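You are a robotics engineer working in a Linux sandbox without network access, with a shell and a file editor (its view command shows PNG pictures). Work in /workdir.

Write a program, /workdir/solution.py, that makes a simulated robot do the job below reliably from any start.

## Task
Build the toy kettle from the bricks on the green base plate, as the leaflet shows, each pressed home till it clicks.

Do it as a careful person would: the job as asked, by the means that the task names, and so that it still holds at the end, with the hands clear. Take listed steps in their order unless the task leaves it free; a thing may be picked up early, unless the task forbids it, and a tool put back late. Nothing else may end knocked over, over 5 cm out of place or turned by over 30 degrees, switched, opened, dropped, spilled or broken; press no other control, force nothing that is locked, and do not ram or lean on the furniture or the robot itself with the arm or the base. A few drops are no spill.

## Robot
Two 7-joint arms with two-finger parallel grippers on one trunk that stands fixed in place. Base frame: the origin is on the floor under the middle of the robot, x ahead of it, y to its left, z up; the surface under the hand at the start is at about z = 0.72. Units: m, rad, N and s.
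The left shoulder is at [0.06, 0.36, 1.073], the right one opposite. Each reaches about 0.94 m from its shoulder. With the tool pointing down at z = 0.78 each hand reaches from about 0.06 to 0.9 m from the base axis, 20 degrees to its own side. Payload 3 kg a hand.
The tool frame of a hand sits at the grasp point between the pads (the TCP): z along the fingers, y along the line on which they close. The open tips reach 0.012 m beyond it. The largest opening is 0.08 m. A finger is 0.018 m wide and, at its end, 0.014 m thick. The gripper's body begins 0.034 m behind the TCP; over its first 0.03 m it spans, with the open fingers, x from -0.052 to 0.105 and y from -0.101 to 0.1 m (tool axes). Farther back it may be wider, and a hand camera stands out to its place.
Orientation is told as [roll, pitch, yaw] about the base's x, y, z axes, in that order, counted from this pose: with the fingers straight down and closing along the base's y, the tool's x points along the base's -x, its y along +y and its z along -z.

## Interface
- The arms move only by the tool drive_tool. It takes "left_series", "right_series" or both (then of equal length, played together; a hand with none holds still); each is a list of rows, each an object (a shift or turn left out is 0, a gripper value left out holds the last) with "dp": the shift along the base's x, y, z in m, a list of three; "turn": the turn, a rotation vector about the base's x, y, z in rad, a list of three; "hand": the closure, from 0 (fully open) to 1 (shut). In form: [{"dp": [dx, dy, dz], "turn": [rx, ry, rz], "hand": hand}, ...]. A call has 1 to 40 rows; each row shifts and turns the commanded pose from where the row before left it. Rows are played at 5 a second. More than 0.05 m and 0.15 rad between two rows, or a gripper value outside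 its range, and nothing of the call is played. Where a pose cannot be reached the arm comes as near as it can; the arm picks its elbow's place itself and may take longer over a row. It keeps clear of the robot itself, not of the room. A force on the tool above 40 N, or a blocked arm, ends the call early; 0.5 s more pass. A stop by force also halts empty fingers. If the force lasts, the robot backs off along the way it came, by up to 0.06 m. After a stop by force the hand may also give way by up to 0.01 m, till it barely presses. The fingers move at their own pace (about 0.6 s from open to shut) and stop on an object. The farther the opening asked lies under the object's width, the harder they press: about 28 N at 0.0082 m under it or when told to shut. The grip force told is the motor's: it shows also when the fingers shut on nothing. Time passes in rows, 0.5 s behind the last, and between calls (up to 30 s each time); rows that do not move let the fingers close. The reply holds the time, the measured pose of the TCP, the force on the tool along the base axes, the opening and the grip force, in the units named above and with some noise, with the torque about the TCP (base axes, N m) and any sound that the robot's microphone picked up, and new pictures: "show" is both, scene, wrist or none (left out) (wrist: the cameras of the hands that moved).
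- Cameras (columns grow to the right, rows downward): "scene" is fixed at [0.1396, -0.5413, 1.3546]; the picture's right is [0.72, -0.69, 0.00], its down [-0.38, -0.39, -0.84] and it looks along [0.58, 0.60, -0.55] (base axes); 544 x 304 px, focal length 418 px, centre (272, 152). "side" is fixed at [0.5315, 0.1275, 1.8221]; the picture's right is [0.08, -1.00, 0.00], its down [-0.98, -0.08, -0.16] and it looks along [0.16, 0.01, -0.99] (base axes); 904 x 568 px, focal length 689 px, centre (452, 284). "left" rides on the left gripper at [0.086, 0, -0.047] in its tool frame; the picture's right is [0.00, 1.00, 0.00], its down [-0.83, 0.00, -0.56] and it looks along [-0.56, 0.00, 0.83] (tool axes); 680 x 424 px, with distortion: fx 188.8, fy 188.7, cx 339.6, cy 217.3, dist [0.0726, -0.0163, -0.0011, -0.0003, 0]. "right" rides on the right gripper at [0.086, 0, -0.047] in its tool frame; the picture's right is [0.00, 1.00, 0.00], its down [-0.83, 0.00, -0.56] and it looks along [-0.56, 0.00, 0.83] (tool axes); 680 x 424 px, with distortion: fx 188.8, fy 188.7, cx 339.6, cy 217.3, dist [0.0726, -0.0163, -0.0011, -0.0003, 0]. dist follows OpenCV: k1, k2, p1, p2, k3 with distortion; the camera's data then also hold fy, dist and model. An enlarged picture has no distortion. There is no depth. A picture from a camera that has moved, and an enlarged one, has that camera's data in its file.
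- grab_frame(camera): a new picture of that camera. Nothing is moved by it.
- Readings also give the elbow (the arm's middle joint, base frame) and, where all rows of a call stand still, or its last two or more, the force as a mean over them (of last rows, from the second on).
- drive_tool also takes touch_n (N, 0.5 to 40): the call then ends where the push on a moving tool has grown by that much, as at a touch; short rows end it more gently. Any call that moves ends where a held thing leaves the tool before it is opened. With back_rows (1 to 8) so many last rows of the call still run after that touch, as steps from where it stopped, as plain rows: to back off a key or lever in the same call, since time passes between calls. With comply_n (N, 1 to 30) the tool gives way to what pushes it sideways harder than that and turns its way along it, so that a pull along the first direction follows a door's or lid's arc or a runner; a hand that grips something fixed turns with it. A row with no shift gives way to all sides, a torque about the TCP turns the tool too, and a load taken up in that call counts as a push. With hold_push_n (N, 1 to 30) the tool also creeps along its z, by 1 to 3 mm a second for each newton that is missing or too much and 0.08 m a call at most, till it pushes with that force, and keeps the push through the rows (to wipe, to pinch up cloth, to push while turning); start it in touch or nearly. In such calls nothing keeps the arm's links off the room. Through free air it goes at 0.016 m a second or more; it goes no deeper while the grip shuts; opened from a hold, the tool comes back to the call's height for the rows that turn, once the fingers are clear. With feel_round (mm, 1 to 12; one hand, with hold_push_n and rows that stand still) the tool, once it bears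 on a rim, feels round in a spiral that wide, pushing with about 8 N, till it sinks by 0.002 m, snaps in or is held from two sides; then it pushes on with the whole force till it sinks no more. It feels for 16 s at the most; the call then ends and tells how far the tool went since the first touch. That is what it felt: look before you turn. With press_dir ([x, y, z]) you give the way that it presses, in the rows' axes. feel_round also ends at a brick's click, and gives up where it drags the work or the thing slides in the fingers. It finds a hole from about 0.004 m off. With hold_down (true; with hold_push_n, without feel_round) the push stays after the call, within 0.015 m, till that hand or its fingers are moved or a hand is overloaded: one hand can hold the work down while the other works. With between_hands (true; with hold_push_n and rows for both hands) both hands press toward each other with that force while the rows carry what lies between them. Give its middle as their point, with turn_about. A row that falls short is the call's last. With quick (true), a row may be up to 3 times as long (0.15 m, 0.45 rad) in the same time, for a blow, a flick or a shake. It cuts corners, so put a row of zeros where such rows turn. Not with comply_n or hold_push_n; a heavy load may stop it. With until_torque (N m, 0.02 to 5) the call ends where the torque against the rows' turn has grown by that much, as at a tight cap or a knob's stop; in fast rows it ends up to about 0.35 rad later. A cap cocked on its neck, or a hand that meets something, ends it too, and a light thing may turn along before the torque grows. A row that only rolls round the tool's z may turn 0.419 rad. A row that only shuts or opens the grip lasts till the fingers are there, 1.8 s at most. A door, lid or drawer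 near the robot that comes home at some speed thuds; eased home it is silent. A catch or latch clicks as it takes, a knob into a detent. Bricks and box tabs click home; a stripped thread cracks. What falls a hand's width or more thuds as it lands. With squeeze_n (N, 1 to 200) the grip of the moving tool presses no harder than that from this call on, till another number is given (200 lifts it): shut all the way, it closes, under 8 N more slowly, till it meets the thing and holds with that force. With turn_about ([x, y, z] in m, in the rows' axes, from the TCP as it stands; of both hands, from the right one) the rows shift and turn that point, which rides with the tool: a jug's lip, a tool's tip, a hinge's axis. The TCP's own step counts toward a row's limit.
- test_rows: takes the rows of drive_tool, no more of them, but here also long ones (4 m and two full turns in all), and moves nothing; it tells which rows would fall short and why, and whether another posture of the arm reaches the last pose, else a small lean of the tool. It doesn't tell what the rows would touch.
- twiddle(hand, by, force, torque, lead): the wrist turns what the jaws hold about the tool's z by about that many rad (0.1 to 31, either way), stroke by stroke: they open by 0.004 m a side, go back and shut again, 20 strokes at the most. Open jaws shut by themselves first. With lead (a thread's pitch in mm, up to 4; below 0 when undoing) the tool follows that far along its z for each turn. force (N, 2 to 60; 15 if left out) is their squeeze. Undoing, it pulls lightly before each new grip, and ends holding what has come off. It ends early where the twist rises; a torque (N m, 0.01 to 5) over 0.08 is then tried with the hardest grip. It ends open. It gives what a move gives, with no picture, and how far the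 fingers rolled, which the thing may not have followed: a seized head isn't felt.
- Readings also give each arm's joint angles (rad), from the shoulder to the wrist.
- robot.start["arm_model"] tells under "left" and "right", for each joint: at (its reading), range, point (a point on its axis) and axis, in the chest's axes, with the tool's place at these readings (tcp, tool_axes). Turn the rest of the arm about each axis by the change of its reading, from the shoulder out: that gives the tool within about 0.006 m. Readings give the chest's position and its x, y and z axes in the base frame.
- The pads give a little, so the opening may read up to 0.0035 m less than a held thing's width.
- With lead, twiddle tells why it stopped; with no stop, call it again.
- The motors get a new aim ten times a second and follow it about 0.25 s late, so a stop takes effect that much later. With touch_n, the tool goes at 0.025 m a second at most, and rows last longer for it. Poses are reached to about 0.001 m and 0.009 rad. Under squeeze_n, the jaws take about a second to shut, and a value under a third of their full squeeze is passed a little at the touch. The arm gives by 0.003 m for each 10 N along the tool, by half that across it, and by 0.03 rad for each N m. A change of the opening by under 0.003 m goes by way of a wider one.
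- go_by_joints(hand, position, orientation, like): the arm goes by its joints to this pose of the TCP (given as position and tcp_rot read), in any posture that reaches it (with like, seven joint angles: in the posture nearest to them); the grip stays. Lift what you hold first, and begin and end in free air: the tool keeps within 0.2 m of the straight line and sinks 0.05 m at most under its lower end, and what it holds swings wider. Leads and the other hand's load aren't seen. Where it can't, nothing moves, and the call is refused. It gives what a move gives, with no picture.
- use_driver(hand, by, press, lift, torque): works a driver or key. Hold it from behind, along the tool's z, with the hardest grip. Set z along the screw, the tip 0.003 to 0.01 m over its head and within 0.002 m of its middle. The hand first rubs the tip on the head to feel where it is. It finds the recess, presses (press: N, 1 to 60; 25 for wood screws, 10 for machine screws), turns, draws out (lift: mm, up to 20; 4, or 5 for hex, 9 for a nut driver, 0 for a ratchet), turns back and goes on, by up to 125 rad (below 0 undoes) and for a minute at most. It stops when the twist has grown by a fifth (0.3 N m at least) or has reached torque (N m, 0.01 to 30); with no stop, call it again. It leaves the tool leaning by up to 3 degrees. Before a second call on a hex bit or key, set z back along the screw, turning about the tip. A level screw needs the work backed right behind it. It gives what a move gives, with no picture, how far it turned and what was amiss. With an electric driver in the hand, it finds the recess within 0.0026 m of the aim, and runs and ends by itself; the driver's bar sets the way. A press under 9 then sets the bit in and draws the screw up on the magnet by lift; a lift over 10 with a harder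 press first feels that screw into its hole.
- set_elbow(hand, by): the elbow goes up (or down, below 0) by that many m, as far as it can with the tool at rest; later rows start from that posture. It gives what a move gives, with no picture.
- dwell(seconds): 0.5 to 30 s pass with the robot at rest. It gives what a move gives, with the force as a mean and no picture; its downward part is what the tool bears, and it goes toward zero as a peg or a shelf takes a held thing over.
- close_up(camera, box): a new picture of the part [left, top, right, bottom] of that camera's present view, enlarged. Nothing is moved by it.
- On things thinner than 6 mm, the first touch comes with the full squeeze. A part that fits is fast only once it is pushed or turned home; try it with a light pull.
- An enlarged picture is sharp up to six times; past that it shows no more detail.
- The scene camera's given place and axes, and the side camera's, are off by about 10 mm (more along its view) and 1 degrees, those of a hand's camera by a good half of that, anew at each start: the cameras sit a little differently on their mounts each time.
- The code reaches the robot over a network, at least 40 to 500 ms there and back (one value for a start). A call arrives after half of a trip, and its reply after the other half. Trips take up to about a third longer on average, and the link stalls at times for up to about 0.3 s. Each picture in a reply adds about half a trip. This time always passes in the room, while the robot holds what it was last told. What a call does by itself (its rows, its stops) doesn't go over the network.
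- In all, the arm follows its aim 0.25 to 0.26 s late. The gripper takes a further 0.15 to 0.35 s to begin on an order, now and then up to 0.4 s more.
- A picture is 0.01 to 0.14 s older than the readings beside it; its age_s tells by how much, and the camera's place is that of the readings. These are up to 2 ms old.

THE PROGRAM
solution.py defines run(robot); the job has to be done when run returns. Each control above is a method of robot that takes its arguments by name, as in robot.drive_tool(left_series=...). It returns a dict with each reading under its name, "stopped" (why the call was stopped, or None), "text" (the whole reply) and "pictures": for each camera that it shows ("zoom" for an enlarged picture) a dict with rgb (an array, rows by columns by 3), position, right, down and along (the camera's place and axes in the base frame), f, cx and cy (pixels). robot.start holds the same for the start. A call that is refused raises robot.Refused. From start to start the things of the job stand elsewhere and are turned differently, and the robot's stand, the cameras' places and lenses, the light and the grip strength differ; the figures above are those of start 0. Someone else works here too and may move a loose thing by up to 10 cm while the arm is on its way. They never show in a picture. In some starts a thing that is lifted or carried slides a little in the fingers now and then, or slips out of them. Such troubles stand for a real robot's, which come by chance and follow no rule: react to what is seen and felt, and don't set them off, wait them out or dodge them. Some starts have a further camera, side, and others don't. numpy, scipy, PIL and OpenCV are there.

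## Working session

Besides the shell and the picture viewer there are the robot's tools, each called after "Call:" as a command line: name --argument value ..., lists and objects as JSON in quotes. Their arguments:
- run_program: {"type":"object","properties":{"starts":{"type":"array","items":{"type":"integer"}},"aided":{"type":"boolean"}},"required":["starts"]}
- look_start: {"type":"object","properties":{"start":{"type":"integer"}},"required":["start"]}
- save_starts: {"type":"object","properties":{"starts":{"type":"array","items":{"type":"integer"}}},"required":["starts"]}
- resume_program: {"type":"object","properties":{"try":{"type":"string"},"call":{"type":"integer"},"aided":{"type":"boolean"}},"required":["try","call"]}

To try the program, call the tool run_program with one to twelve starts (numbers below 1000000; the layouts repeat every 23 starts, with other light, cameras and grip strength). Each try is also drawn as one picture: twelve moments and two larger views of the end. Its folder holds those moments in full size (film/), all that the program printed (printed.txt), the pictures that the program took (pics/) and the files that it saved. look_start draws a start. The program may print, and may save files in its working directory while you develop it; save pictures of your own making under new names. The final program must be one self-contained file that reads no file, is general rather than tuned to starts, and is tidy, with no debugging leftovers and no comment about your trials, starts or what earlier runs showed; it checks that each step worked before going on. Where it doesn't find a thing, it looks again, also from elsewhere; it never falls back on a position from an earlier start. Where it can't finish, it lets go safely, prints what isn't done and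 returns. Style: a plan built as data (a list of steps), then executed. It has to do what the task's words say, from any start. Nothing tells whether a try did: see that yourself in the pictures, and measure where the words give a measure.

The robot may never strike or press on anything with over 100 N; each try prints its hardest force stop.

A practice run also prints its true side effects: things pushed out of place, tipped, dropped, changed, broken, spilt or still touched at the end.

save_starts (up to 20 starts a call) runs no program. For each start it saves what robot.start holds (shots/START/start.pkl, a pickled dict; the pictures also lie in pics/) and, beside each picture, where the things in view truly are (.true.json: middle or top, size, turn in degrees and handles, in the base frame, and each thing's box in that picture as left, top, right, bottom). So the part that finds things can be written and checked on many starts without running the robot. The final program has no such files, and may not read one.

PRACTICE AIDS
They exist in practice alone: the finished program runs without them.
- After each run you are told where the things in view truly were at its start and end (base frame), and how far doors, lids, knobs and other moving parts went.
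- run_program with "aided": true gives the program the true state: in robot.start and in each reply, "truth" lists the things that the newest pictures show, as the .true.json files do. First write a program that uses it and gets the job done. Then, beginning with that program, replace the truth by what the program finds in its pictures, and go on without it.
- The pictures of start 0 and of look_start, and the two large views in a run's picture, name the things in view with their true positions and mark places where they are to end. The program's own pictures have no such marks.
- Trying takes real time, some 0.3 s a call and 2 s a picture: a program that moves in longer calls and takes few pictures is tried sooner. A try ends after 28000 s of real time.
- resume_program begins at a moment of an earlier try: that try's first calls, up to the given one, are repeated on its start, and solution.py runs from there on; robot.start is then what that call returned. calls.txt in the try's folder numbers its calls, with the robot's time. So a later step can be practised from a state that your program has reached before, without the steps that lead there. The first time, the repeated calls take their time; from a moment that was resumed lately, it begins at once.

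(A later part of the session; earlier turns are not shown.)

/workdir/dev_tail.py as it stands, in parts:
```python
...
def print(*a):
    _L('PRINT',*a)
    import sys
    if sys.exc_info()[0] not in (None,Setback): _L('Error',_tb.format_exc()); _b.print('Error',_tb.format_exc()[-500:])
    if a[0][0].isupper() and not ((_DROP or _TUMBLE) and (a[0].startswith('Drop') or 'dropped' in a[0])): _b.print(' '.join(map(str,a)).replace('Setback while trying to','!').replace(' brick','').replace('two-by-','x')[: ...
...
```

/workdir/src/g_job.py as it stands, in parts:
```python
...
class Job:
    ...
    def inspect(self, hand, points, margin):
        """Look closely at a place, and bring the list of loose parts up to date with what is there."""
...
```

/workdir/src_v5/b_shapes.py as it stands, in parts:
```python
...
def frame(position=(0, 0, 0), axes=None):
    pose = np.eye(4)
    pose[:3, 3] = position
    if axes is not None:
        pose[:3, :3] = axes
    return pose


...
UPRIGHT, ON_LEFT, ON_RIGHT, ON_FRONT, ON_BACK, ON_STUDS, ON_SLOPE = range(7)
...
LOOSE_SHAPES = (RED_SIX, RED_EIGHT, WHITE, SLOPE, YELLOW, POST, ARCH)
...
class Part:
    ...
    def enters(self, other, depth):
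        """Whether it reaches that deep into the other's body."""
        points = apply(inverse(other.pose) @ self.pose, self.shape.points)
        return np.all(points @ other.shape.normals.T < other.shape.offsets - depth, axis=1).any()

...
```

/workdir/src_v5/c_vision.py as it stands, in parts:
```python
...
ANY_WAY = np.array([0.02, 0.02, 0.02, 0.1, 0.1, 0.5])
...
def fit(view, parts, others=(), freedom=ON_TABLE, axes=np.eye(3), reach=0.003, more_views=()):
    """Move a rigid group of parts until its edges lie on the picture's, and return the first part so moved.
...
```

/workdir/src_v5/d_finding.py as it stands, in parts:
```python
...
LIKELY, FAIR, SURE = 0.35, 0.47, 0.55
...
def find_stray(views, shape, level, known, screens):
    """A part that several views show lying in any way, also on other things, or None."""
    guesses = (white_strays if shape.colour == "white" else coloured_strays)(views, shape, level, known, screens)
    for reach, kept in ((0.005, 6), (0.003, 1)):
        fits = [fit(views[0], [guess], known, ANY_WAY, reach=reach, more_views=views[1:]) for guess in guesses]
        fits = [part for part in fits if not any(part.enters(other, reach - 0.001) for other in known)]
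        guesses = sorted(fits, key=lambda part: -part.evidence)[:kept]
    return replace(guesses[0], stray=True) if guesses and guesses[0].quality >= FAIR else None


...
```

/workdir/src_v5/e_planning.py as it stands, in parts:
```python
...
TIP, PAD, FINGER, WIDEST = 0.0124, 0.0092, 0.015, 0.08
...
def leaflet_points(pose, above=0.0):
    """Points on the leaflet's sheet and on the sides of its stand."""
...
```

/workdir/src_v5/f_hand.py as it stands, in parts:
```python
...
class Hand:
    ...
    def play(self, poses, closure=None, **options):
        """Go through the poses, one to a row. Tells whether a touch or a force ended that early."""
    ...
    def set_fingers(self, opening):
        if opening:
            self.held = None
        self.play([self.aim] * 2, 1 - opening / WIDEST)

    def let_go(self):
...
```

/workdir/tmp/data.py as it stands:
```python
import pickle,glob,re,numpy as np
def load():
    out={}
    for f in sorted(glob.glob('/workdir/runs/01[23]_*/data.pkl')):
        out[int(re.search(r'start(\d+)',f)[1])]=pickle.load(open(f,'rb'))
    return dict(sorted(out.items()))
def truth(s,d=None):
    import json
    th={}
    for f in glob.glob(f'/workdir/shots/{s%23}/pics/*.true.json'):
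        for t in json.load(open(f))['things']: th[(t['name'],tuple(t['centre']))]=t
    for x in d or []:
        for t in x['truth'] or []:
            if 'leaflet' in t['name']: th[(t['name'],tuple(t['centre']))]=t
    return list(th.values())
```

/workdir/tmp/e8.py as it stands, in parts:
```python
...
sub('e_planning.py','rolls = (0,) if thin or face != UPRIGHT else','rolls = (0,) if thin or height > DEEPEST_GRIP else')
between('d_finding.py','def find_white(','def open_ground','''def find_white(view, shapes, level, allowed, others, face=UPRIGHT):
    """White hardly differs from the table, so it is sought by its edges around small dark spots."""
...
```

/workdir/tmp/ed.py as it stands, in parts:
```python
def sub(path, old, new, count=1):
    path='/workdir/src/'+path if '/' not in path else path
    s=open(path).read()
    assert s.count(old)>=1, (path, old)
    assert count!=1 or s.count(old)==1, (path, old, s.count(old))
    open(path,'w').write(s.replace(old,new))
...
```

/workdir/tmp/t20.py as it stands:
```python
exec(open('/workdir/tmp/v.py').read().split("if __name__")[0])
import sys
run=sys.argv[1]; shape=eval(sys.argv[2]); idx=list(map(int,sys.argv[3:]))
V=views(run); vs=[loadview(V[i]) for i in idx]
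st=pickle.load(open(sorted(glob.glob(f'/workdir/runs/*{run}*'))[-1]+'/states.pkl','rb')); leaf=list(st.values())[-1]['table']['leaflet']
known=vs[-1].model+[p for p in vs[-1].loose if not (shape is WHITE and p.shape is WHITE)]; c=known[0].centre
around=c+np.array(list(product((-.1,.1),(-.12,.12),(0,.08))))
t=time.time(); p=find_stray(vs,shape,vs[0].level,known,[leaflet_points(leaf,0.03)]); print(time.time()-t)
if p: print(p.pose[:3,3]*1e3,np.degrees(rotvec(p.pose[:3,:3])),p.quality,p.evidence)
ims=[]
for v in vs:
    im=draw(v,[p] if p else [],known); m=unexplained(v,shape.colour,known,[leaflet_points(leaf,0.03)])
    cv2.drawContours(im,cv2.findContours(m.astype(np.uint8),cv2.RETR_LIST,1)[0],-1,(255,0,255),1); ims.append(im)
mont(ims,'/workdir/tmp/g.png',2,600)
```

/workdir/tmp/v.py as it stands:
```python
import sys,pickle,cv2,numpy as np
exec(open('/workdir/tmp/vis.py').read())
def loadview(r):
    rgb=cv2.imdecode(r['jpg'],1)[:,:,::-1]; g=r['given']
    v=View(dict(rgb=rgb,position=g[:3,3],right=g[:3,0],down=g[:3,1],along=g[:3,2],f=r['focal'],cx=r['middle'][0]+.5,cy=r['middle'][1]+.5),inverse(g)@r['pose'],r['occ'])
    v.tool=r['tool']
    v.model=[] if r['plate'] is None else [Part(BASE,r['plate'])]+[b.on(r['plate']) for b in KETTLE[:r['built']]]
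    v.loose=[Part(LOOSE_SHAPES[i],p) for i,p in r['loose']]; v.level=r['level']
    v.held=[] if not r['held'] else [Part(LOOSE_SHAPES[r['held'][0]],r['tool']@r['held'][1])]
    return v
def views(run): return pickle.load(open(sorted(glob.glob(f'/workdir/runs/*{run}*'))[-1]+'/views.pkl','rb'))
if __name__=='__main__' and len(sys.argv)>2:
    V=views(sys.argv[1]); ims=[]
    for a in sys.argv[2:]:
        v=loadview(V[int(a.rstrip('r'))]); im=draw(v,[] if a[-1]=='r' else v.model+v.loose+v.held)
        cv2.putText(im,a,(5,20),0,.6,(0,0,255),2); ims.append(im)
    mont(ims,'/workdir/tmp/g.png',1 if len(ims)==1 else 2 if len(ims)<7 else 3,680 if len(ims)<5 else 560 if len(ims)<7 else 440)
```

```bash
cd /workdir && cat src/b_shapes.py
```

```text
# ---------------------------------------------------------------------------- geometry

UP = np.array([0.0, 0.0, 1.0])


def rot(vector):
    return Rotation.from_rotvec(vector).as_matrix()


def rotvec(matrix):
    return Rotation.from_matrix(matrix).as_rotvec()


def rot_z(angle):
    c, s = np.cos(angle), np.sin(angle)
    return np.array([[c, -s, 0.0], [s, c, 0.0], [0.0, 0.0, 1.0]])


def frame(position=(0, 0, 0), axes=None):
    pose = np.eye(4)
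    pose[:3, 3] = position
    if axes is not None:
        pose[:3, :3] = axes
    return pose


def inverse(pose):
    return frame(-pose[:3, :3].T @ pose[:3, 3], pose[:3, :3].T)


def apply(pose, points):
    return np.asarray(points) @ pose[:3, :3].T + pose[:3, 3]


def shifted(pose, shift):
    return frame(pose[:3, 3] + shift, pose[:3, :3])


def difference(pose, other):
    """The shift and the turn that lead from the other pose to this one."""
    return np.r_[pose[:3, 3] - other[:3, 3], rotvec(pose[:3, :3] @ other[:3, :3].T)]


def heading(pose):
    return np.arctan2(pose[1, 0], pose[0, 0])


def angle_between(pose, other):
    return np.linalg.norm(difference(pose, other)[3:])


def levelled(pose, height):
    return frame([*pose[:2, 3], height], rot_z(heading(pose)))


def wrap(angle):
    return (angle + np.pi) % (2 * np.pi) - np.pi


def unit(vector):
    return vector / np.maximum(np.linalg.norm(vector, axis=-1, keepdims=True), 1e-12)


def ramp(value, low, high):
    return np.clip((value - low) / (high - low), 0.0, 1.0)


# ---------------------------------------------------------------------------- the parts

PITCH = 0.016
BRICK_HEIGHT = 0.0192
PLATE_HEIGHT = 0.0064
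STUD_HEIGHT = 0.0042
STUD_RADIUS = 0.00467
HOLE_RADIUS = 0.00293
SIDE_PLAY = 0.0002
TOE_HEIGHT = 0.0067
ARCH_HEIGHT = 0.013

BODY, RIM, HOLE = range(3)
UPRIGHT, ON_LEFT, ON_RIGHT, ON_FRONT, ON_BACK, ON_STUDS, ON_SLOPE = range(7)
LIES = [(0, 0, 0), (-90, 0, 0), (90, 0, 0), (0, 90, 0), (0, -90, 0), (180, 0, 0), (0, 139, 0)]


class Shape:
    """A prism with studs. Its origin is the middle of its underside, x is its length."""

    def __init__(self, name, colour, length, width, height, sloped=False, arched=False):
        self.name, self.colour, self.height, self.sloped = name, colour, height, sloped
        self.half = a, b = length * PITCH / 2 - SIDE_PLAY, width * PITCH / 2 - SIDE_PLAY
        self.symmetry = 1 if sloped else 4 if length == width else 2
        columns = (np.arange(length) - (length - 1) / 2) * PITCH
        rows = (np.arange(width) - (width - 1) / 2) * PITCH
        self.studs = np.array(list(product(columns[:1] if sloped else columns, rows)))
        top = [(a, TOE_HEIGHT), (0, height)] if sloped else [(a, height)]
        profile = np.array([(x, 0, z) for x, z in [(-a, 0), (a, 0), *top, (-a, height)]])
        following = np.roll(profile, -1, axis=0)
        across = np.array([0.0, 1.0, 0.0])
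        outward = unit(np.cross(across, following - profile))
        self.normals = np.vstack([outward, across, -across])
        self.offsets = np.r_[np.sum(outward * profile, axis=1), b, b]
        self.corners = np.vstack([profile + b * across, profile - b * across])
        self.box = np.array([[-a, -b, 0], [a, b, height + STUD_HEIGHT]])

        samples = []
        for i, (start, end) in enumerate(zip(profile, following)):
            lines = [(start - b * across, start + b * across, outward[i - 1])]
            lines += [(start + s * b * across, end + s * b * across, s * across) for s in (1, -1)]
            for p, q, other in lines:
                count = max(2, round(np.linalg.norm(q - p) / 0.002))
                for point in p + np.outer((np.arange(count) + 0.5) / count, q - p):
                    if not (arched and abs(point[0]) < PITCH and point[2] < ARCH_HEIGHT):
                        samples.append((point, unit(q - p), outward[i], other, BODY))
        angles = (np.arange(14) + 0.5) * 2 * np.pi / 14
        spokes = np.c_[np.cos(angles), np.sin(angles), 0 * angles]
        self.tops = np.c_[self.studs, np.full(len(self.studs), height + STUD_HEIGHT)]
        for top, spoke in product(self.tops, spokes):
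            samples.append((top + STUD_RADIUS * spoke, np.cross(UP, spoke), UP, spoke, RIM))
            samples.append((top + HOLE_RADIUS * spoke, np.cross(UP, spoke), UP, spoke, HOLE))
        self.points, self.tangents, self.faces, self.flanks, self.types = map(np.array, zip(*samples))
        self.hull = np.vstack([self.corners, self.points[self.types == RIM]])
        self.extremes = np.vstack([self.corners, self.hull[ConvexHull(self.hull).vertices][::2]])
        self.skin = np.vstack([self.corners, self.points[self.types == BODY][::2], self.points[self.types == RIM][::3]])
        self.long = length > 4
        self.lies = rot(np.radians(LIES if sloped else LIES[:ON_SLOPE]))

    def lying(self, face):
        """Its pose as it lies on one of its faces over the origin, and the room that it then takes."""
        turned = self.hull @ self.lies[face].T
        low, size = turned.min(axis=0), np.ptp(turned, axis=0)
        return frame(-low - size * [0.5, 0.5, 0], self.lies[face]), size

    def hides(self, points, eye):
        """Which of the points (in this shape's frame) it hides from the eye."""
        rays = eye - points
        slack = self.offsets - 0.0003 - points @ self.normals.T
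        rate = rays @ self.normals.T
        cross = slack / np.where(np.abs(rate) < 1e-12, 1e-12, rate)
        enter = np.where(rate < -1e-12, cross, 0.0).max(axis=1)
        leave = np.where(rate >= -1e-12, cross, 1.0).min(axis=1)
        hidden = np.maximum(enter, 0.0) < leave
        top = self.height + STUD_HEIGHT - 0.0003
        low = np.flatnonzero(~hidden & (points[:, 2] < top) & (rays[:, 2] > 1e-6))
        start, ray = points[low], rays[low]
        first = np.maximum(0.0, (self.height - start[:, 2]) / ray[:, 2])[:, None]
        last = ((top - start[:, 2]) / ray[:, 2])[:, None]
        to_stud = self.studs[None] - start[:, None, :2]
        flat = ray[:, None, :2]
        along = np.clip(np.sum(to_stud * flat, axis=2) / (np.sum(flat ** 2, axis=2) + 1e-12), first, last)
        hidden[low] = (np.linalg.norm(to_stud - along[..., None] * flat, axis=2) < STUD_RADIUS).any(axis=1)
        return hidden


BASE = Shape("green base plate", "green", 10, 6, PLATE_HEIGHT)
RED_SIX = Shape("red two-by-six brick", "red", 6, 2, BRICK_HEIGHT)
RED_EIGHT = Shape("red two-by-eight brick", "red", 8, 2, BRICK_HEIGHT)
WHITE = Shape("white two-by-two brick", "white", 2, 2, BRICK_HEIGHT)
SLOPE = Shape("red sloped brick", "red", 2, 2, BRICK_HEIGHT, sloped=True)
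YELLOW = Shape("yellow two-by-two plate", "yellow", 2, 2, PLATE_HEIGHT)
POST = Shape("blue one-by-two brick", "blue", 1, 2, BRICK_HEIGHT)
ARCH = Shape("blue arch brick", "blue", 4, 2, BRICK_HEIGHT, arched=True)
LOOSE_SHAPES = (RED_SIX, RED_EIGHT, WHITE, SLOPE, YELLOW, POST, ARCH)


@dataclass(eq=False)
class Part:
    shape: Shape
    pose: np.ndarray
    quality: float = 0.0        # the share of its edges that a fit found
    evidence: float = 0.0       # the edge samples found, less those missed
    stray: bool = False         # it does not simply stand on the table

    @property
    def centre(self):
        return apply(self.pose, self.shape.box.mean(axis=0))

    @property
    def hull(self):
        return apply(self.pose, self.shape.hull)

    @property
    def skin(self):
        return apply(self.pose, self.shape.skin)

    @property
    def face(self):
        """The face on which it most nearly lies."""
        return int(np.argmax(self.shape.lies[:, 2] @ self.pose[2, :3]))

    @property
    def top_side(self):
        return self.pose[:3, :3] @ self.shape.lies[self.face, 2]

    def overlaps(self, other):
        """Whether the middle of either lies within the other."""
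        return any(np.all(np.abs(apply(inverse(a.pose), b.centre) - a.shape.box.mean(axis=0))
                          < np.ptp(a.shape.box, axis=0) / 2 + 0.004) for a, b in ((self, other), (other, self)))

    def enters(self, other, depth):
        """Whether it reaches that deep into the other's body."""
        points = apply(inverse(other.pose) @ self.pose, self.shape.points)
        return np.all(points @ other.shape.normals.T < other.shape.offsets - depth, axis=1).any()

    def turned_like(self, axes):
        """The same part, described by that of its symmetric poses that is nearest to these axes."""
        turns = (rot_z(2 * np.pi * turn / self.shape.symmetry) for turn in range(self.shape.symmetry))
        turn = max(turns, key=lambda turn: np.sum(self.pose[:3, :3] @ turn * axes))
        return replace(self, pose=self.pose @ frame(axes=turn))


@dataclass(frozen=True)
class Brick:
    """A part's place in the model. Columns count along the base plate towards the spout."""
    shape: Shape
    column: int
    layer: int
    turned: bool = False
    tips: float = 0.003     # how far the fingertips stay over its underside
    grip: float = 0.0       # where along its length it is pressed

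    def on(self, plate):
        x = self.column * PITCH + self.shape.half[0] - BASE.half[0]
        z = PLATE_HEIGHT + self.layer * BRICK_HEIGHT
        return Part(self.shape, plate @ frame([x, 0, z], rot_z(np.pi * self.turned)))


KETTLE = [
    Brick(RED_SIX, column=1, layer=0, tips=0.007),
    Brick(RED_EIGHT, column=1, layer=1, grip=-PITCH),
    Brick(WHITE, column=3, layer=2),
    Brick(SLOPE, column=1, layer=2, turned=True),
    Brick(SLOPE, column=5, layer=2),
    Brick(YELLOW, column=3, layer=3, tips=0.0013),
    Brick(SLOPE, column=7, layer=2, turned=True),
    Brick(POST, column=2, layer=3, tips=0.008),
    Brick(POST, column=5, layer=3, tips=0.008),
    Brick(YELLOW, column=8, layer=3, tips=0.0013, grip=-0.007),
    Brick(ARCH, column=2, layer=4),
]


def model(plate, bricks):
    return [Part(BASE, plate), *(brick.on(plate) for brick in bricks)]
```

```bash
cd /workdir && python tmp/t20.py 031_start108 YELLOW 141 142 143 144; W=200 ./L 031_start108 350 409 | cut -c1-170 | grep -v " \. [lr] " | head -70
```

```text
3.5181915760040283
[650.32  66.46 724.13] [   0.58    1.39 -105.11] 0.5228857 32.26876
#350 PRINT Setback while trying to set the yellow two-by-two plate at column 9: the part slipped out of the fingers
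#350 recover
#350 refind_model
#352 look left v110 f380
#353 look left v111 f512
#353 measure_model []
#353 PRINT model 0.77
#353 -> [752.99 90.66 720.05] -103.5
#353 -> [0. -0. 0.] 
#353 SNAP 353 step 13
#353 build <yellow two-by- c8>
#355 look left v112 f286
#355 inspect left .. 0.0300
#356 look left v113 f1067
#356 -> [<yellow two-by- [650.44 62.89 720.05] 75.2 q0.56>] 
#356 search_fallen 0
#356 search_fallen 1
#356 SNAP 356 step 13
#356 take left <yellow two-by- [650.44 62.89 720.05] 75.2 q0.56> <grip c0.0 [0. 7. 13.7] sw[0. -0. 0.] y-90 o42>
#357 tuck_elbow
#358 -> 0.05
#359 inspect left .. 0.0350
#360 look left v114 f620
#360 -> [] 
#360 PRINT Setback while trying to set the yellow two-by-two plate at column 9: the yellow two-by-two plate is not where it was
#360 recover
#362 refind_model
#364 look left v115 f383
#365 look left v116 f515
#365 measure_model []
#365 PRINT model 0.79
#365 -> [752.75 90.4 720.05] -103.5
#365 -> [-0. -0. 0.] 
#365 SNAP 365 step 13
#365 build <yellow two-by- c8>
#367 look left v117 f281
#370 look right v118 f280
#373 look left v119 f285
#373 inspect left .. 0.0000
#374 look left v120 f1144
#374 -> [] 
#374 inspect left .. 0.0000
#375 look left v121 f1129
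#375 -> [] 
#375 inspect left .. 0.0000
#376 look left v122 f1145
#376 -> [] 
#376 inspect left .. 0.0000
#377 look left v123 f1034
#377 -> [] 
#377 inspect left .. 0.0000
#378 look left v124 f998
#378 -> [] 
#378 inspect left .. 0.0000
#379 look left v125 f1009
#379 -> [] 
#379 inspect left .. 0.0000
#380 look left v126 f676
#380 -> [] 
#380 inspect left .. 0.0000
#381 look left v127 f659
#381 -> [] 
#381 inspect left .. 0.0000
#382 look left v128 f670
#382 -> [] 
#385 look right v129 f279
#385 inspect right .. 0.0000
#386 look right v130 f1144
#386 -> [] 
#386 inspect right .. 0.0000
```

View /workdir/tmp/g.png

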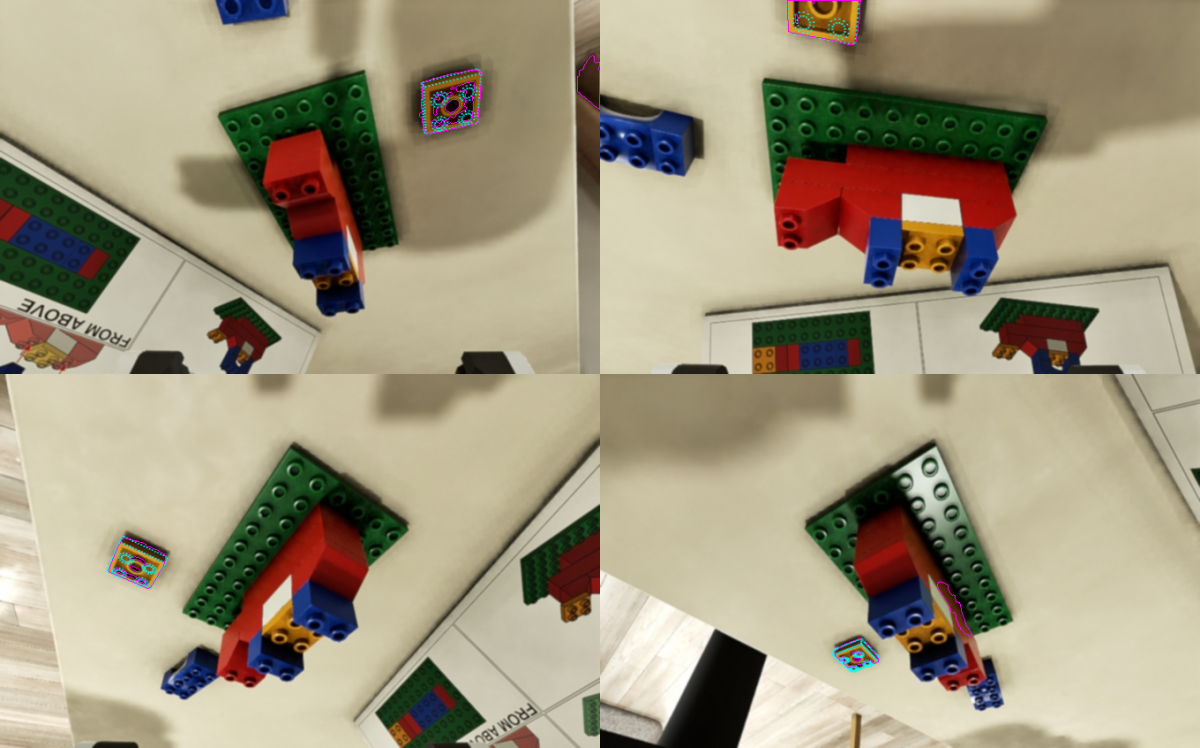

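```bash
cd /workdir && cat tmp/ed.py | head -30; python - <<'P'
exec(open('/workdir/tmp/ed.py').read())
import inspect
print(inspect.signature(sub))
P
sed -n 1,215p src/c_vision.py
```

```text
def sub(path, old, new, count=1):
    path='/workdir/src/'+path if '/' not in path else path
    s=open(path).read()
    assert s.count(old)>=1, (path, old)
    assert count!=1 or s.count(old)==1, (path, old, s.count(old))
    open(path,'w').write(s.replace(old,new))
def between(path, start, end, new):
    path='/workdir/src/'+path if '/' not in path else path
    s=open(path).read(); i=s.index(start); j=s.index(end,i) if end else len(s)
    open(path,'w').write(s[:i]+new+s[j:])
(path, old, new, count=1)
# ---------------------------------------------------------------------------- seeing

HUES = {"red": (0, 16), "yellow": (39, 17), "green": (135, 40), "blue": (225, 28)}


class View:
    """An undistorted picture with its camera and the maps that the fits read."""

    def __init__(self, picture, correction=np.eye(4), occluders=()):
        axes = np.column_stack([picture[key] for key in ("right", "down", "along")])
        self.given = frame(picture["position"], Rotation.from_matrix(axes).as_matrix())
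        self.pose = self.given @ correction
        self.focal, self.middle = picture["f"], np.array([picture["cx"], picture["cy"]]) - 0.5
        self.occluders = occluders
        rgb = cv2.GaussianBlur(picture["rgb"].astype(np.float32), (0, 0), 0.7)
        self.size = np.array(rgb.shape[1::-1])
        coarse = rgb[::4, ::4].reshape(-1, 3)
        pale = (coarse.min(axis=1) > 0.6 * coarse.max(axis=1)) & (coarse.max(axis=1) < 250)
        tint = np.median(coarse[pale] / (coarse[pale].mean(axis=1, keepdims=True) + 1), axis=0) \
            if pale.sum() > 200 else np.ones(3)
        self.rgb = rgb
        hue, saturation, value = cv2.split(cv2.cvtColor((rgb / tint).astype(np.float32), cv2.COLOR_RGB2HSV))
        saturation = saturation * value / (value + 6)
        self.colours = {}
        for colour, (middle, width) in HUES.items():
            off = np.abs((hue - middle + 180) % 360 - 180)
            least = 0.30 if colour == "yellow" else 0.18
            self.colours[colour] = ((1 - ramp(off, width, width + 6))
                                    * ramp(saturation, least, least + 0.25)).astype(np.float32)
        self.colours["white"] = np.clip(1 - sum(self.colours.values()), 0, 1)

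    @property
    def eye(self):
        return self.pose[:3, 3]

    def project(self, points):
        local = apply(inverse(self.pose), points)
        return self.focal * local[..., :2] / np.maximum(local[..., 2:], 1e-3) + self.middle

    def rays(self, pixels):
        flat = (np.asarray(pixels, float) - self.middle) / self.focal
        return np.concatenate([flat, np.ones_like(flat[..., :1])], axis=-1) @ self.pose[:3, :3].T

    def on_level(self, pixels, height):
        rays = self.rays(pixels)
        return self.eye + rays * ((height - self.eye[2]) / np.minimum(rays[..., 2:], -1e-3))

    def scale(self, point):
        """Pixels to the metre at a point."""
        return self.focal / max(apply(inverse(self.pose), point)[2], 1e-3)

    def contains(self, pixels, margin=2):
        return np.all((pixels >= margin) & (pixels < self.size - 1 - margin), axis=-1)

    def sample(self, image, pixels):
        pixels = np.ascontiguousarray(pixels, dtype=np.float32)
        return cv2.remap(image, pixels, None, cv2.INTER_LINEAR, borderMode=cv2.BORDER_REPLICATE)

    def silhouette(self, points, grow=0):
        mask = np.zeros(self.size[::-1], np.uint8)
        points = points[apply(inverse(self.pose), points)[:, 2] > 0.015]
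        if len(points) < 3:
            return mask.astype(bool)
        hull = cv2.convexHull((self.project(points) * 8).round().astype(np.int32))
        cv2.fillConvexPoly(mask, hull, 1, shift=3)
        if grow:
            cv2.polylines(mask, [hull], True, 1, 2 * grow + 1, shift=3)
        return mask.astype(bool)

    def share(self, part):
        """How much of a part's outline is filled with its colour."""
        mask = self.silhouette(part.hull)
        return self.colours[part.shape.colour][mask].sum() / max(mask.sum(), 1)

    def shows(self, part, share, others=()):
        return np.mean(self.in_sight(apply(part.pose, part.shape.points[::3]), others)) >= share

    def in_sight(self, points, others):
        seen = self.contains(self.project(points), 4) & ~self.behind_gripper(points)
        for other in others:
            to_other = inverse(other.pose)
            seen[seen] = ~other.shape.hides(apply(to_other, points[seen]), apply(to_other, self.eye))
        return seen

    def behind_gripper(self, points):
        hidden = np.zeros(len(points), bool)
        for pose, half in self.occluders:
            start = apply(inverse(pose), points)
            ray = apply(inverse(pose), self.eye) - start
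            ray = np.where(np.abs(ray) < 1e-9, 1e-9, ray)
            near, far = (-half - start) / ray, (half - start) / ray
            enter, leave = np.minimum(near, far).max(axis=1), np.maximum(near, far).min(axis=1)
            hidden |= (enter < leave) & (leave > 0) & (enter < 1)
        return hidden


@dataclass
class Edges:
    """Visible edge samples of some parts, in the frame of the first of them."""
    points: np.ndarray
    tangents: np.ndarray
    outward: np.ndarray
    types: np.ndarray
    outline: np.ndarray
    colours: np.ndarray

    def project(self, view, pose):
        """Their pixels, and unit normals that point away from the part or the hole."""
        points = apply(pose, self.points)
        pixels = view.project(points)
        along = unit(view.project(points + 1e-4 * self.tangents @ pose[:3, :3].T) - pixels)
        away = view.project(points + 1e-4 * self.outward @ pose[:3, :3].T) - pixels
        normals = np.c_[-along[:, 1], along[:, 0]]
        return pixels, normals * np.where(np.sum(normals * away, axis=1) < 0, -1, 1)[:, None]


def visible_edges(view, parts, others=()):
    found = []
    for part in parts:
        shape = part.shape
        sight = unit(apply(inverse(part.pose), view.eye) - shape.points)
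        face, flank = np.sum(sight * shape.faces, axis=1), np.sum(sight * shape.flanks, axis=1)
        body = shape.types == BODY
        seen = np.where(body, np.maximum(face, flank), face) > 0.1
        seen[seen] = view.in_sight(apply(part.pose, shape.points[seen]), (*parts, *others))
        outward = np.where(body[:, None], shape.faces + shape.flanks, shape.flanks)
        local = inverse(parts[0].pose) @ part.pose
        found.append((apply(local, shape.points[seen]), shape.tangents[seen] @ local[:3, :3].T,
                      outward[seen] @ local[:3, :3].T, shape.types[seen],
                      (body & (np.minimum(face, flank) < 0))[seen], np.full(seen.sum(), shape.colour)))
    return Edges(*(np.concatenate(column) for column in zip(*found)))


def edge_strengths(view, edges, pixels, normals, steps):
    """How much the picture looks like each sample's kind of edge, at steps along its normal."""
    places = pixels[:, None] + normals[:, None] * steps[None, :, None]
    half = normals[:, None] * 0.8
    inner, outer = view.sample(view.rgb, places - half), view.sample(view.rgb, places + half)
    level = (inner + outer).max(axis=2).mean(axis=1, keepdims=True) / 2 + 25
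    strength = np.linalg.norm(outer - inner, axis=2) / level
    holes = edges.types == HOLE
    strength[holes] *= ((outer - inner)[holes].sum(axis=2) > 0)
    for colour in set(edges.colours[edges.outline]) - {"white"}:
        own = edges.outline & (edges.colours == colour)
        inside = view.sample(view.colours[colour], places[own] - 2.5 * half[own])
        outside = view.sample(view.colours[colour], places[own] + 2.5 * half[own])
        strength[own] *= 0.15 + 1.85 * np.clip(inside - outside, 0, 1)
    return strength


def match_edges(view, edges, pose, reach):
    """For each sample: its pixel, its normal, the offset of the edge found and a weight."""
    pixels, normals = edges.project(view, pose)
    steps = np.linspace(-reach - 1, reach + 1, 2 * int(np.ceil((reach + 1) * 1.5)) + 1)
    strength = edge_strengths(view, edges, pixels, normals, steps)
    inner = strength[:, 1:-1]
    peaks = (inner >= strength[:, :-2]) & (inner > strength[:, 2:])
    merit = np.where(peaks, inner * np.exp(-0.5 * (steps[1:-1] / (0.7 * reach)) ** 2), 0)
    best, row = merit.argmax(axis=1) + 1, np.arange(len(pixels))
    before, peak, after = (strength[row, best + i] for i in (-1, 0, 1))
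    between = np.clip(0.5 * (before - after) / np.minimum(before - 2 * peak + after, -1e-6), -0.5, 0.5)
    offsets = steps[best] + between * (steps[1] - steps[0])
    weights = ramp(peak, 0.03, 0.2) * (merit.max(axis=1) > 0) * view.contains(pixels, 3)
    return pixels, normals, offsets, weights


ON_TABLE = np.array([0.02, 0.02, 0.0002, 0.001, 0.001, 0.5])
ANY_WAY = np.array([0.02, 0.02, 0.02, 0.1, 0.1, 0.5])


def edge_pulls(view, edges, pose, pivot, reach):
    """For each sample: how its pixel moves with a shift and a turn, its offset, its weight and its play."""
    span = max(reach * view.scale(pivot), 2.0)
    _, normals, offsets, weights = match_edges(view, edges, pose, span)
    points = apply(pose, edges.points)
    local = apply(inverse(view.pose), points)
    pull = np.c_[normals, -np.sum(normals * local[:, :2], axis=1) / local[:, 2]]
    pull = (pull * view.focal / local[:, 2:]) @ view.pose[:3, :3].T
    return np.c_[pull, np.cross(points - pivot, pull)], offsets, weights, np.full(len(points), max(0.3 * span, 0.6))


def edges_found(view, edges, pose, pivot):
    tolerance = max(0.0004 * view.scale(pivot), 0.9)
    _, _, offsets, weights = match_edges(view, edges, pose, 2.5 * tolerance)
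    return weights * (np.abs(offsets) < tolerance)


def fit(view, parts, others=(), freedom=ON_TABLE, axes=np.eye(3), reach=0.003, more_views=()):
    """Move a rigid group of parts until its edges lie on the picture's, and return the first part so moved.

    freedom holds the expected shifts and turns along and about the given axes.
    """
    first = parts[0]
    pose, total = first.pose, np.zeros(6)
    basis = np.kron(np.eye(2), axes) * freedom
    for turn, share in enumerate((1, 1, 0.7, 0.7, 0.5, 0.35, 0.25, 0.25)):
        if turn % 3 == 0:
            moved = [replace(part, pose=pose @ inverse(first.pose) @ part.pose) for part in parts]
            sights = [(each, visible_edges(each, moved, others)) for each in (view, *more_views)]
            sights = [(each, edges) for each, edges in sights if len(edges.points) >= 20]
            if not sights:
                return replace(first, quality=0.0, evidence=0.0)
        pivot = apply(pose, first.shape.box.mean(axis=0))
        pulls = (edge_pulls(*sight, pose, pivot, reach * share) for sight in sights)
        jacobian, offsets, weights, play = map(np.concatenate, zip(*pulls))
        jacobian, step = jacobian @ basis, np.zeros(6)
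        for _ in range(3):
            trust = weights / (1 + ((offsets - jacobian @ step) / play) ** 2) / 10
            step = np.linalg.solve(jacobian.T @ (trust[:, None] * jacobian) + np.eye(6),
                                   jacobian.T @ (trust * offsets) - total)
        total += step
        twist = basis @ step
        pose = frame(pivot + twist[:3], rot(twist[3:])) @ frame(-pivot) @ pose
    found = np.concatenate([edges_found(*sight, pose, pivot) for sight in sights])
    return replace(first, pose=pose, quality=found.mean(), evidence=np.sum(2 * found - 1))
```

```bash
cd /workdir && python - <<'P'
exec(open('/workdir/tmp/ed.py').read())
sub('d_finding.py','''    guesses = (white_strays if shape.colour == "white" else coloured_strays)(views, shape, level, known, screens)
    for reach, kept in ((0.005, 6), (0.003, 1)):
        fits = [fit(views[0], [guess], known, ANY_WAY, reach=reach, more_views=views[1:]) for guess in guesses]
        fits = [part for part in fits if not any(part.enters(other, reach - 0.001) for other in known)]
        guesses = sorted(fits, key=lambda part: -part.evidence)[:kept]
    return replace(guesses[0], stray=True) if guesses and guesses[0].quality >= FAIR else None
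''','''    def best(guesses, reach, count):
        fits = [fit(views[0], [guess], known, ANY_WAY, reach=reach, more_views=views[1:]) for guess in guesses]
        fits = [part for part in fits if not any(part.enters(other, reach - 0.001) for other in known)]
        return sorted(fits, key=lambda part: -part.evidence)[:count]

    finder = white_strays if shape.colour == "white" else coloured_strays
    rough = best(finder(views, shape, level, known, screens), 0.005, 6)
    turn_over = frame([0, 0, shape.height], shape.lies[ON_STUDS])
    found = best(rough + [replace(part, pose=part.pose @ turn_over) for part in rough], 0.003, 1)
    return replace(found[0], stray=True) if found and found[0].quality >= FAIR else None
''')
sub('f_hand.py','''        self.play([self.aim] * 2, 1 - opening / WIDEST)
''','''        for _ in range(3):      # a stop by force halts the fingers half way
            if not self.play([self.aim] * 2, 1 - opening / WIDEST):
                return
''')
P
./build.sh; python tmp/t20.py 031_start108 YELLOW 141 142 143 144; python tmp/t20.py 031_start108 YELLOW 175 176 177 178; grep -h STRAY runs/*02[5-9]_*/log.txt runs/*03[01]_*/log.txt | wc -l; head -20 tmp/v.py
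```

```text
3.885432720184326
[650.33  66.23 730.69] [ 109.29 -142.99   -1.66] 0.8653904 240.42688
4.304608106613159
[663.79 392.46 730.52] [-179.84    0.73   -0.19] 0.9159024 333.5537
720
import sys,pickle,cv2,numpy as np
exec(open('/workdir/tmp/vis.py').read())
def loadview(r):
    rgb=cv2.imdecode(r['jpg'],1)[:,:,::-1]; g=r['given']
    v=View(dict(rgb=rgb,position=g[:3,3],right=g[:3,0],down=g[:3,1],along=g[:3,2],f=r['focal'],cx=r['middle'][0]+.5,cy=r['middle'][1]+.5),inverse(g)@r['pose'],r['occ'])
    v.tool=r['tool']
    v.model=[] if r['plate'] is None else [Part(BASE,r['plate'])]+[b.on(r['plate']) for b in KETTLE[:r['built']]]
    v.loose=[Part(LOOSE_SHAPES[i],p) for i,p in r['loose']]; v.level=r['level']
    v.held=[] if not r['held'] else [Part(LOOSE_SHAPES[r['held'][0]],r['tool']@r['held'][1])]
    return v
def views(run): return pickle.load(open(sorted(glob.glob(f'/workdir/runs/*{run}*'))[-1]+'/views.pkl','rb'))
if __name__=='__main__' and len(sys.argv)>2:
    V=views(sys.argv[1]); ims=[]
    for a in sys.argv[2:]:
        v=loadview(V[int(a.rstrip('r'))]); im=draw(v,[] if a[-1]=='r' else v.model+v.loose+v.held)
        cv2.putText(im,a,(5,20),0,.6,(0,0,255),2); ims.append(im)
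    mont(ims,'/workdir/tmp/g.png',1 if len(ims)==1 else 2 if len(ims)<7 else 3,680 if len(ims)<5 else 560 if len(ims)<7 else 440)
```

```bash
cd /workdir && nproc; for r in 022 023 024 025 026 027 028 029 030 031; do echo $r $(cat runs/*${r}_*/log.txt 2>/dev/null | grep STRAY | grep -v "s None" | wc -l); done; grep -h STRAY runs/*029_*/log.txt | grep -v "s None" | head -5 | cut -c1-300; head -20 tmp/vis.py
```

```text
2
022 0
023 0
024 0
025 0
026 0
027 642
028 2
029 23
030 4
031 5
 337.2 #192  STRAY blue arch brick v76..79 4s [608.09 222.12 735.54] face 1 tilt 89 q0.79 e88 [('blue one-by-two ', [0.662, 0.342, 0.732], 72.0, 0), ('blue one-by-two ', [0.616, 0.36, 0.732], 114.0, 0), ('blue two-by-four', [0.609, 0.218, 0.736], -169.0, 90)]
 436.7 #251  STRAY blue arch brick v107..110 5s [637.15  97.02 731.28] face 5 tilt 180 q0.85 e376 [('blue one-by-two ', [0.662, 0.342, 0.732], 72.0, 0), ('blue one-by-two ', [0.616, 0.36, 0.732], 114.0, 0), ('blue two-by-four', [0.637, 0.097, 0.732], 157.0, 180)]
 543.5 #314  STRAY blue arch brick v141..144 4s [649.63 120.27 731.2 ] face 5 tilt 180 q0.82 e262 [('blue one-by-two ', [0.662, 0.342, 0.732], 72.0, 0), ('blue one-by-two ', [0.616, 0.36, 0.732], 114.0, 0), ('blue two-by-four', [0.637, 0.097, 0.732], 157.0, 180)]
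 719.7 #399  STRAY red two-by-eight brick v178..181 6s [741.26 318.16 735.38] face 1 tilt 90 q0.79 e849 [('red two-by-six b', [0.618, -0.179, 0.732], -90.0, 0), ('red two-by-eight', [0.741, 0.318, 0.736], 19.0, 90), ('red two-by-two s', [0.768, 0.277, 0.732], -72.0, 0), ('red two-by-two s', [0.763, 
 862.6 #478  STRAY red two-by-eight brick v216..219 6s [674.87 390.13 731.14] face 5 tilt 180 q0.91 e784 [('red two-by-six b', [0.618, -0.179, 0.732], -90.0, 0), ('red two-by-eight', [0.675, 0.39, 0.732], -15.0, 180), ('red two-by-two s', [0.768, 0.277, 0.732], -72.0, 0), ('red two-by-two s', [0.763
import sys; sys.path.insert(0,'/workdir/tmp')
from data import *; from mont import mont
import glob,time
np.set_printoptions(suppress=True,linewidth=200,precision=2)
for f in sorted(glob.glob('/workdir/src/*.py')): exec(compile(open(f).read(),f,'exec'))
def shape_of(n):
    for k,s in (('base',BASE),('six',RED_SIX),('eight',RED_EIGHT),('white',WHITE),('slope',SLOPE),('yellow',YELLOW),('one-by',POST),('arch',ARCH)):
        if k in n: return s
def true_part(t):
    s=shape_of(t['name'])
    return Part(s,frame([*t['centre'][:2],t['foot_top_z'][0]],rot_z(np.radians(t['yaw']+(90 if s is POST else 0)))))
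def draw(view,parts,others=(),z=1,crop=None):
    im=cv2.resize(np.clip(view.rgb[:,:,::-1],0,255).astype(np.uint8),None,fx=z,fy=z,interpolation=cv2.INTER_CUBIC)
    for p in parts:
        e=visible_edges(view,[p],[q for q in list(parts)+list(others) if q is not p])
        for u in view.project(apply(p.pose,e.points)):
            cv2.circle(im,tuple(((u+.5)*z*8-4).astype(int).tolist()),6 if z>1 else 3,(255,255,0),-1,cv2.LINE_AA,3)
    return im
R0=np.diag([-1.,1,-1])
def debias(D):
```

```bash
cd /workdir && cat > tmp/t40.py <<'P'
exec(open('/workdir/tmp/v.py').read().split("if __name__")[0])
import re
for d in sorted(glob.glob('/workdir/runs/*02[89]_*')+glob.glob('/workdir/runs/*03[01]_*')):
    try: L=[l for l in open(d+'/log.txt') if 'STRAY' in l and 's None' not in l]
    except FileNotFoundError: continue
    if not L: continue
    V=pickle.load(open(d+'/views.pkl','rb')); st=pickle.load(open(d+'/states.pkl','rb')); leaf=list(st.values())[-1]['table']['leaflet']
    for l in L:
        m=re.search(r'STRAY (.*) v(\d+)\.\.(\d+) \d+s (\[.*?\]) face (\d) tilt (\d+) q(\S+) e(\S+)',l)
        shape=[s for s in LOOSE_SHAPES if s.name==m[1]][0]
        vs=[loadview(V[i]) for i in range(int(m[2]),int(m[3])+1)]
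        known=vs[-1].model+vs[-1].loose
        p=find_stray(vs,shape,vs[0].level,known,[leaflet_points(leaf,0.03)])
        old=np.array(m[4][1:-1].split(),float)
        print(d[-12:],shape.name[:12],'old face',m[5],'q',m[7],m[8],'| new',None if not p else f'face {p.face} q{p.quality:.2f} {p.evidence:.0f} d{np.linalg.norm(p.centre*1e3-old):.1f}',flush=True)
P
python tmp/t40.py
```

```text
/028_start84 blue one-by- old face 0 q 0.83 391 | new face 0 q0.82 384 d0.0
/028_start85 red sloped b old face 0 q 0.73 279 | new face 0 q0.73 282 d0.0
/029_start60 blue arch br old face 1 q 0.79 88 | new face 1 q0.81 92 d0.0
/029_start60 blue arch br old face 5 q 0.85 376 | new face 5 q0.84 372 d0.0
/029_start60 blue arch br old face 5 q 0.82 262 | new face 5 q0.81 254 d0.0
/029_start60 red two-by-e old face 1 q 0.79 849 | new face 2 q0.79 845 d0.0
/029_start60 red two-by-e old face 5 q 0.91 784 | new face 5 q0.91 784 d0.0
/029_start60 red two-by-e old face 5 q 0.63 138 | new face 5 q0.63 135 d0.0
/029_start61 red two-by-e old face 0 q 0.87 2068 | new face 0 q0.87 2074 d0.0
/029_start61 red two-by-e old face 0 q 0.88 2106 | new face 0 q0.87 2093 d0.0
/029_start61 blue arch br old face 5 q 0.84 345 | new face 5 q0.84 349 d0.0
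/029_start62 red two-by-s old face 2 q 0.85 1220 | new face 1 q0.84 1204 d0.0
/029_start62 white two-by old face 5 q 0.85 277 | new face 5 q0.85 275 d0.0
/029_start62 white two-by old face 3 q 0.82 367 | new face 3 q0.82 364 d0.0
/029_start63 blue one-by- old face 4 q 0.90 385 | new face 4 q0.90 385 d0.0
/029_start63 red sloped b old face 6 q 0.84 268 | new face 6 q0.83 262 d0.0
/029_start63 white two-by old face 3 q 0.86 457 | new face 3 q0.87 458 d0.0
/029_start64 blue arch br old face 5 q 0.79 259 | new face 5 q0.79 254 d0.0
/029_start65 red two-by-s old face 1 q 0.78 875 | new face 2 q0.78 880 d0.0
/029_start65 white two-by old face 4 q 0.83 280 | new face 4 q0.83 280 d0.0
/029_start66 blue arch br old face 5 q 0.81 280 | new face 5 q0.80 275 d0.0
/029_start66 red sloped b old face 6 q 0.82 256 | new face 6 q0.83 259 d0.0
/029_start67 white two-by old face 3 q 0.59 126 | new face 4 q0.76 361 d4.1
/029_start67 white two-by old face 5 q 0.79 226 | new face 5 q0.79 225 d0.0
/029_start67 white two-by old face 3 q 0.76 309 | new face 4 q0.75 301 d0.0
/030_start91 red two-by-e old face 0 q 0.81 1711 | new face 0 q0.80 1687 d0.0
/030_start95 yellow two-b old face 0 q 0.87 613 | new face 0 q0.87 615 d0.0
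/030_start96 red two-by-s old face 0 q 0.86 1554 | new face 0 q0.86 1548 d0.0
/030_start97 white two-by old face 5 q 0.74 22 | new face 5 q0.72 22 d28.5
031_start103 blue one-by- old face 4 q 0.77 228 | new face 4 q0.77 225 d0.0
031_start103 blue one-by- old face 4 q 0.70 153 | new face 4 q0.70 157 d0.0
031_start105 red two-by-s old face 0 q 0.83 1382 | new face 0 q0.83 1382 d0.0
031_start108 yellow two-b old face 0 q 0.52 30 | new face 5 q0.87 240 d4.1
031_start108 yellow two-b old face 5 q 0.92 336 | new face 5 q0.92 334 d0.0
```

```bash
cd /workdir && grep -H STRAY runs/*/log.txt | grep -v "s None" | sed -E 's/^runs\/([^/]*)\/log.txt:.*STRAY (.{14}).* (\[[^]]*\]) face (.) tilt ([0-9]+) q(\S+) e(\S+).*/\7 \6 \1 \2 \3 \4/' | sort -n | awk '$1<100' | awk '{k=$3 $4; c[k]++; if(c[k]<3) print}' | head -40; grep -n -A25 "STRAY white" runs/*030_start97/log.txt | grep -v " \. [lr] " | cut -c1-200 | head -40
```

```text
6 0.50 027_start74 yellow two-by- [696.57 163.59 734.28] 0
22 0.74 030_start97 white two-by-t [ 826.1  -108.06  743.86] 5
30 0.52 031_start108 yellow two-by- [650.36  66.34 729.45] 0
83 0.55 027_start74 yellow two-by- [640.55 197.27 729.05] 0
88 0.79 029_start60 blue arch bric [608.09 222.12 735.54] 1
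159: 148.3 #90  STRAY white two-by-two brick v44..47 24s [ 826.1  -108.06  743.86] face 5 tilt 180 q0.74 e22 []
160- 148.3 #90 search_fallen 1
161- 148.3 #90 SNAP 90 step 3
162- 148.3 #90 search_fallen 0
163- 148.3 #90 search_fallen 1
164- 148.3 #90 SNAP 90 step 3
165- 148.3 #90 take right <white two-by-t [ 826.09 -108.1   755.56] 12.9 q0.74> <grip c2.2 [0.   0.   5.22] sw[ -0. -26.   0.] y0 o42>
168- 184.6 #92  inspect right .. 0.0350
169- 184.6 #93   look right v48 f444
170- 184.6 #93   -> [<white two-by-t [ 820.25 -144.38  720.3 ] 12.4 q0.86>] 
171- 184.6 #93 PRINT Setback while trying to bring the parts and the plate within reach: the white two-by-two brick is not where it was
172- 184.6 #93 recover
175- 188.1 #95  refind_model
178- 194.8 #98   look left v49 f398
179- 194.8 #99   look left v50 f660
180- 194.8 #99   measure_model  []
181- 194.8 #99    PRINT model 0.85
182- 194.8 #99    ->  [817.64  96.74 720.3 ] -86.1
183- 194.8 #99   -> [-0.  0.  0.] 
184- 194.8 #99 SNAP 99 step 3
```

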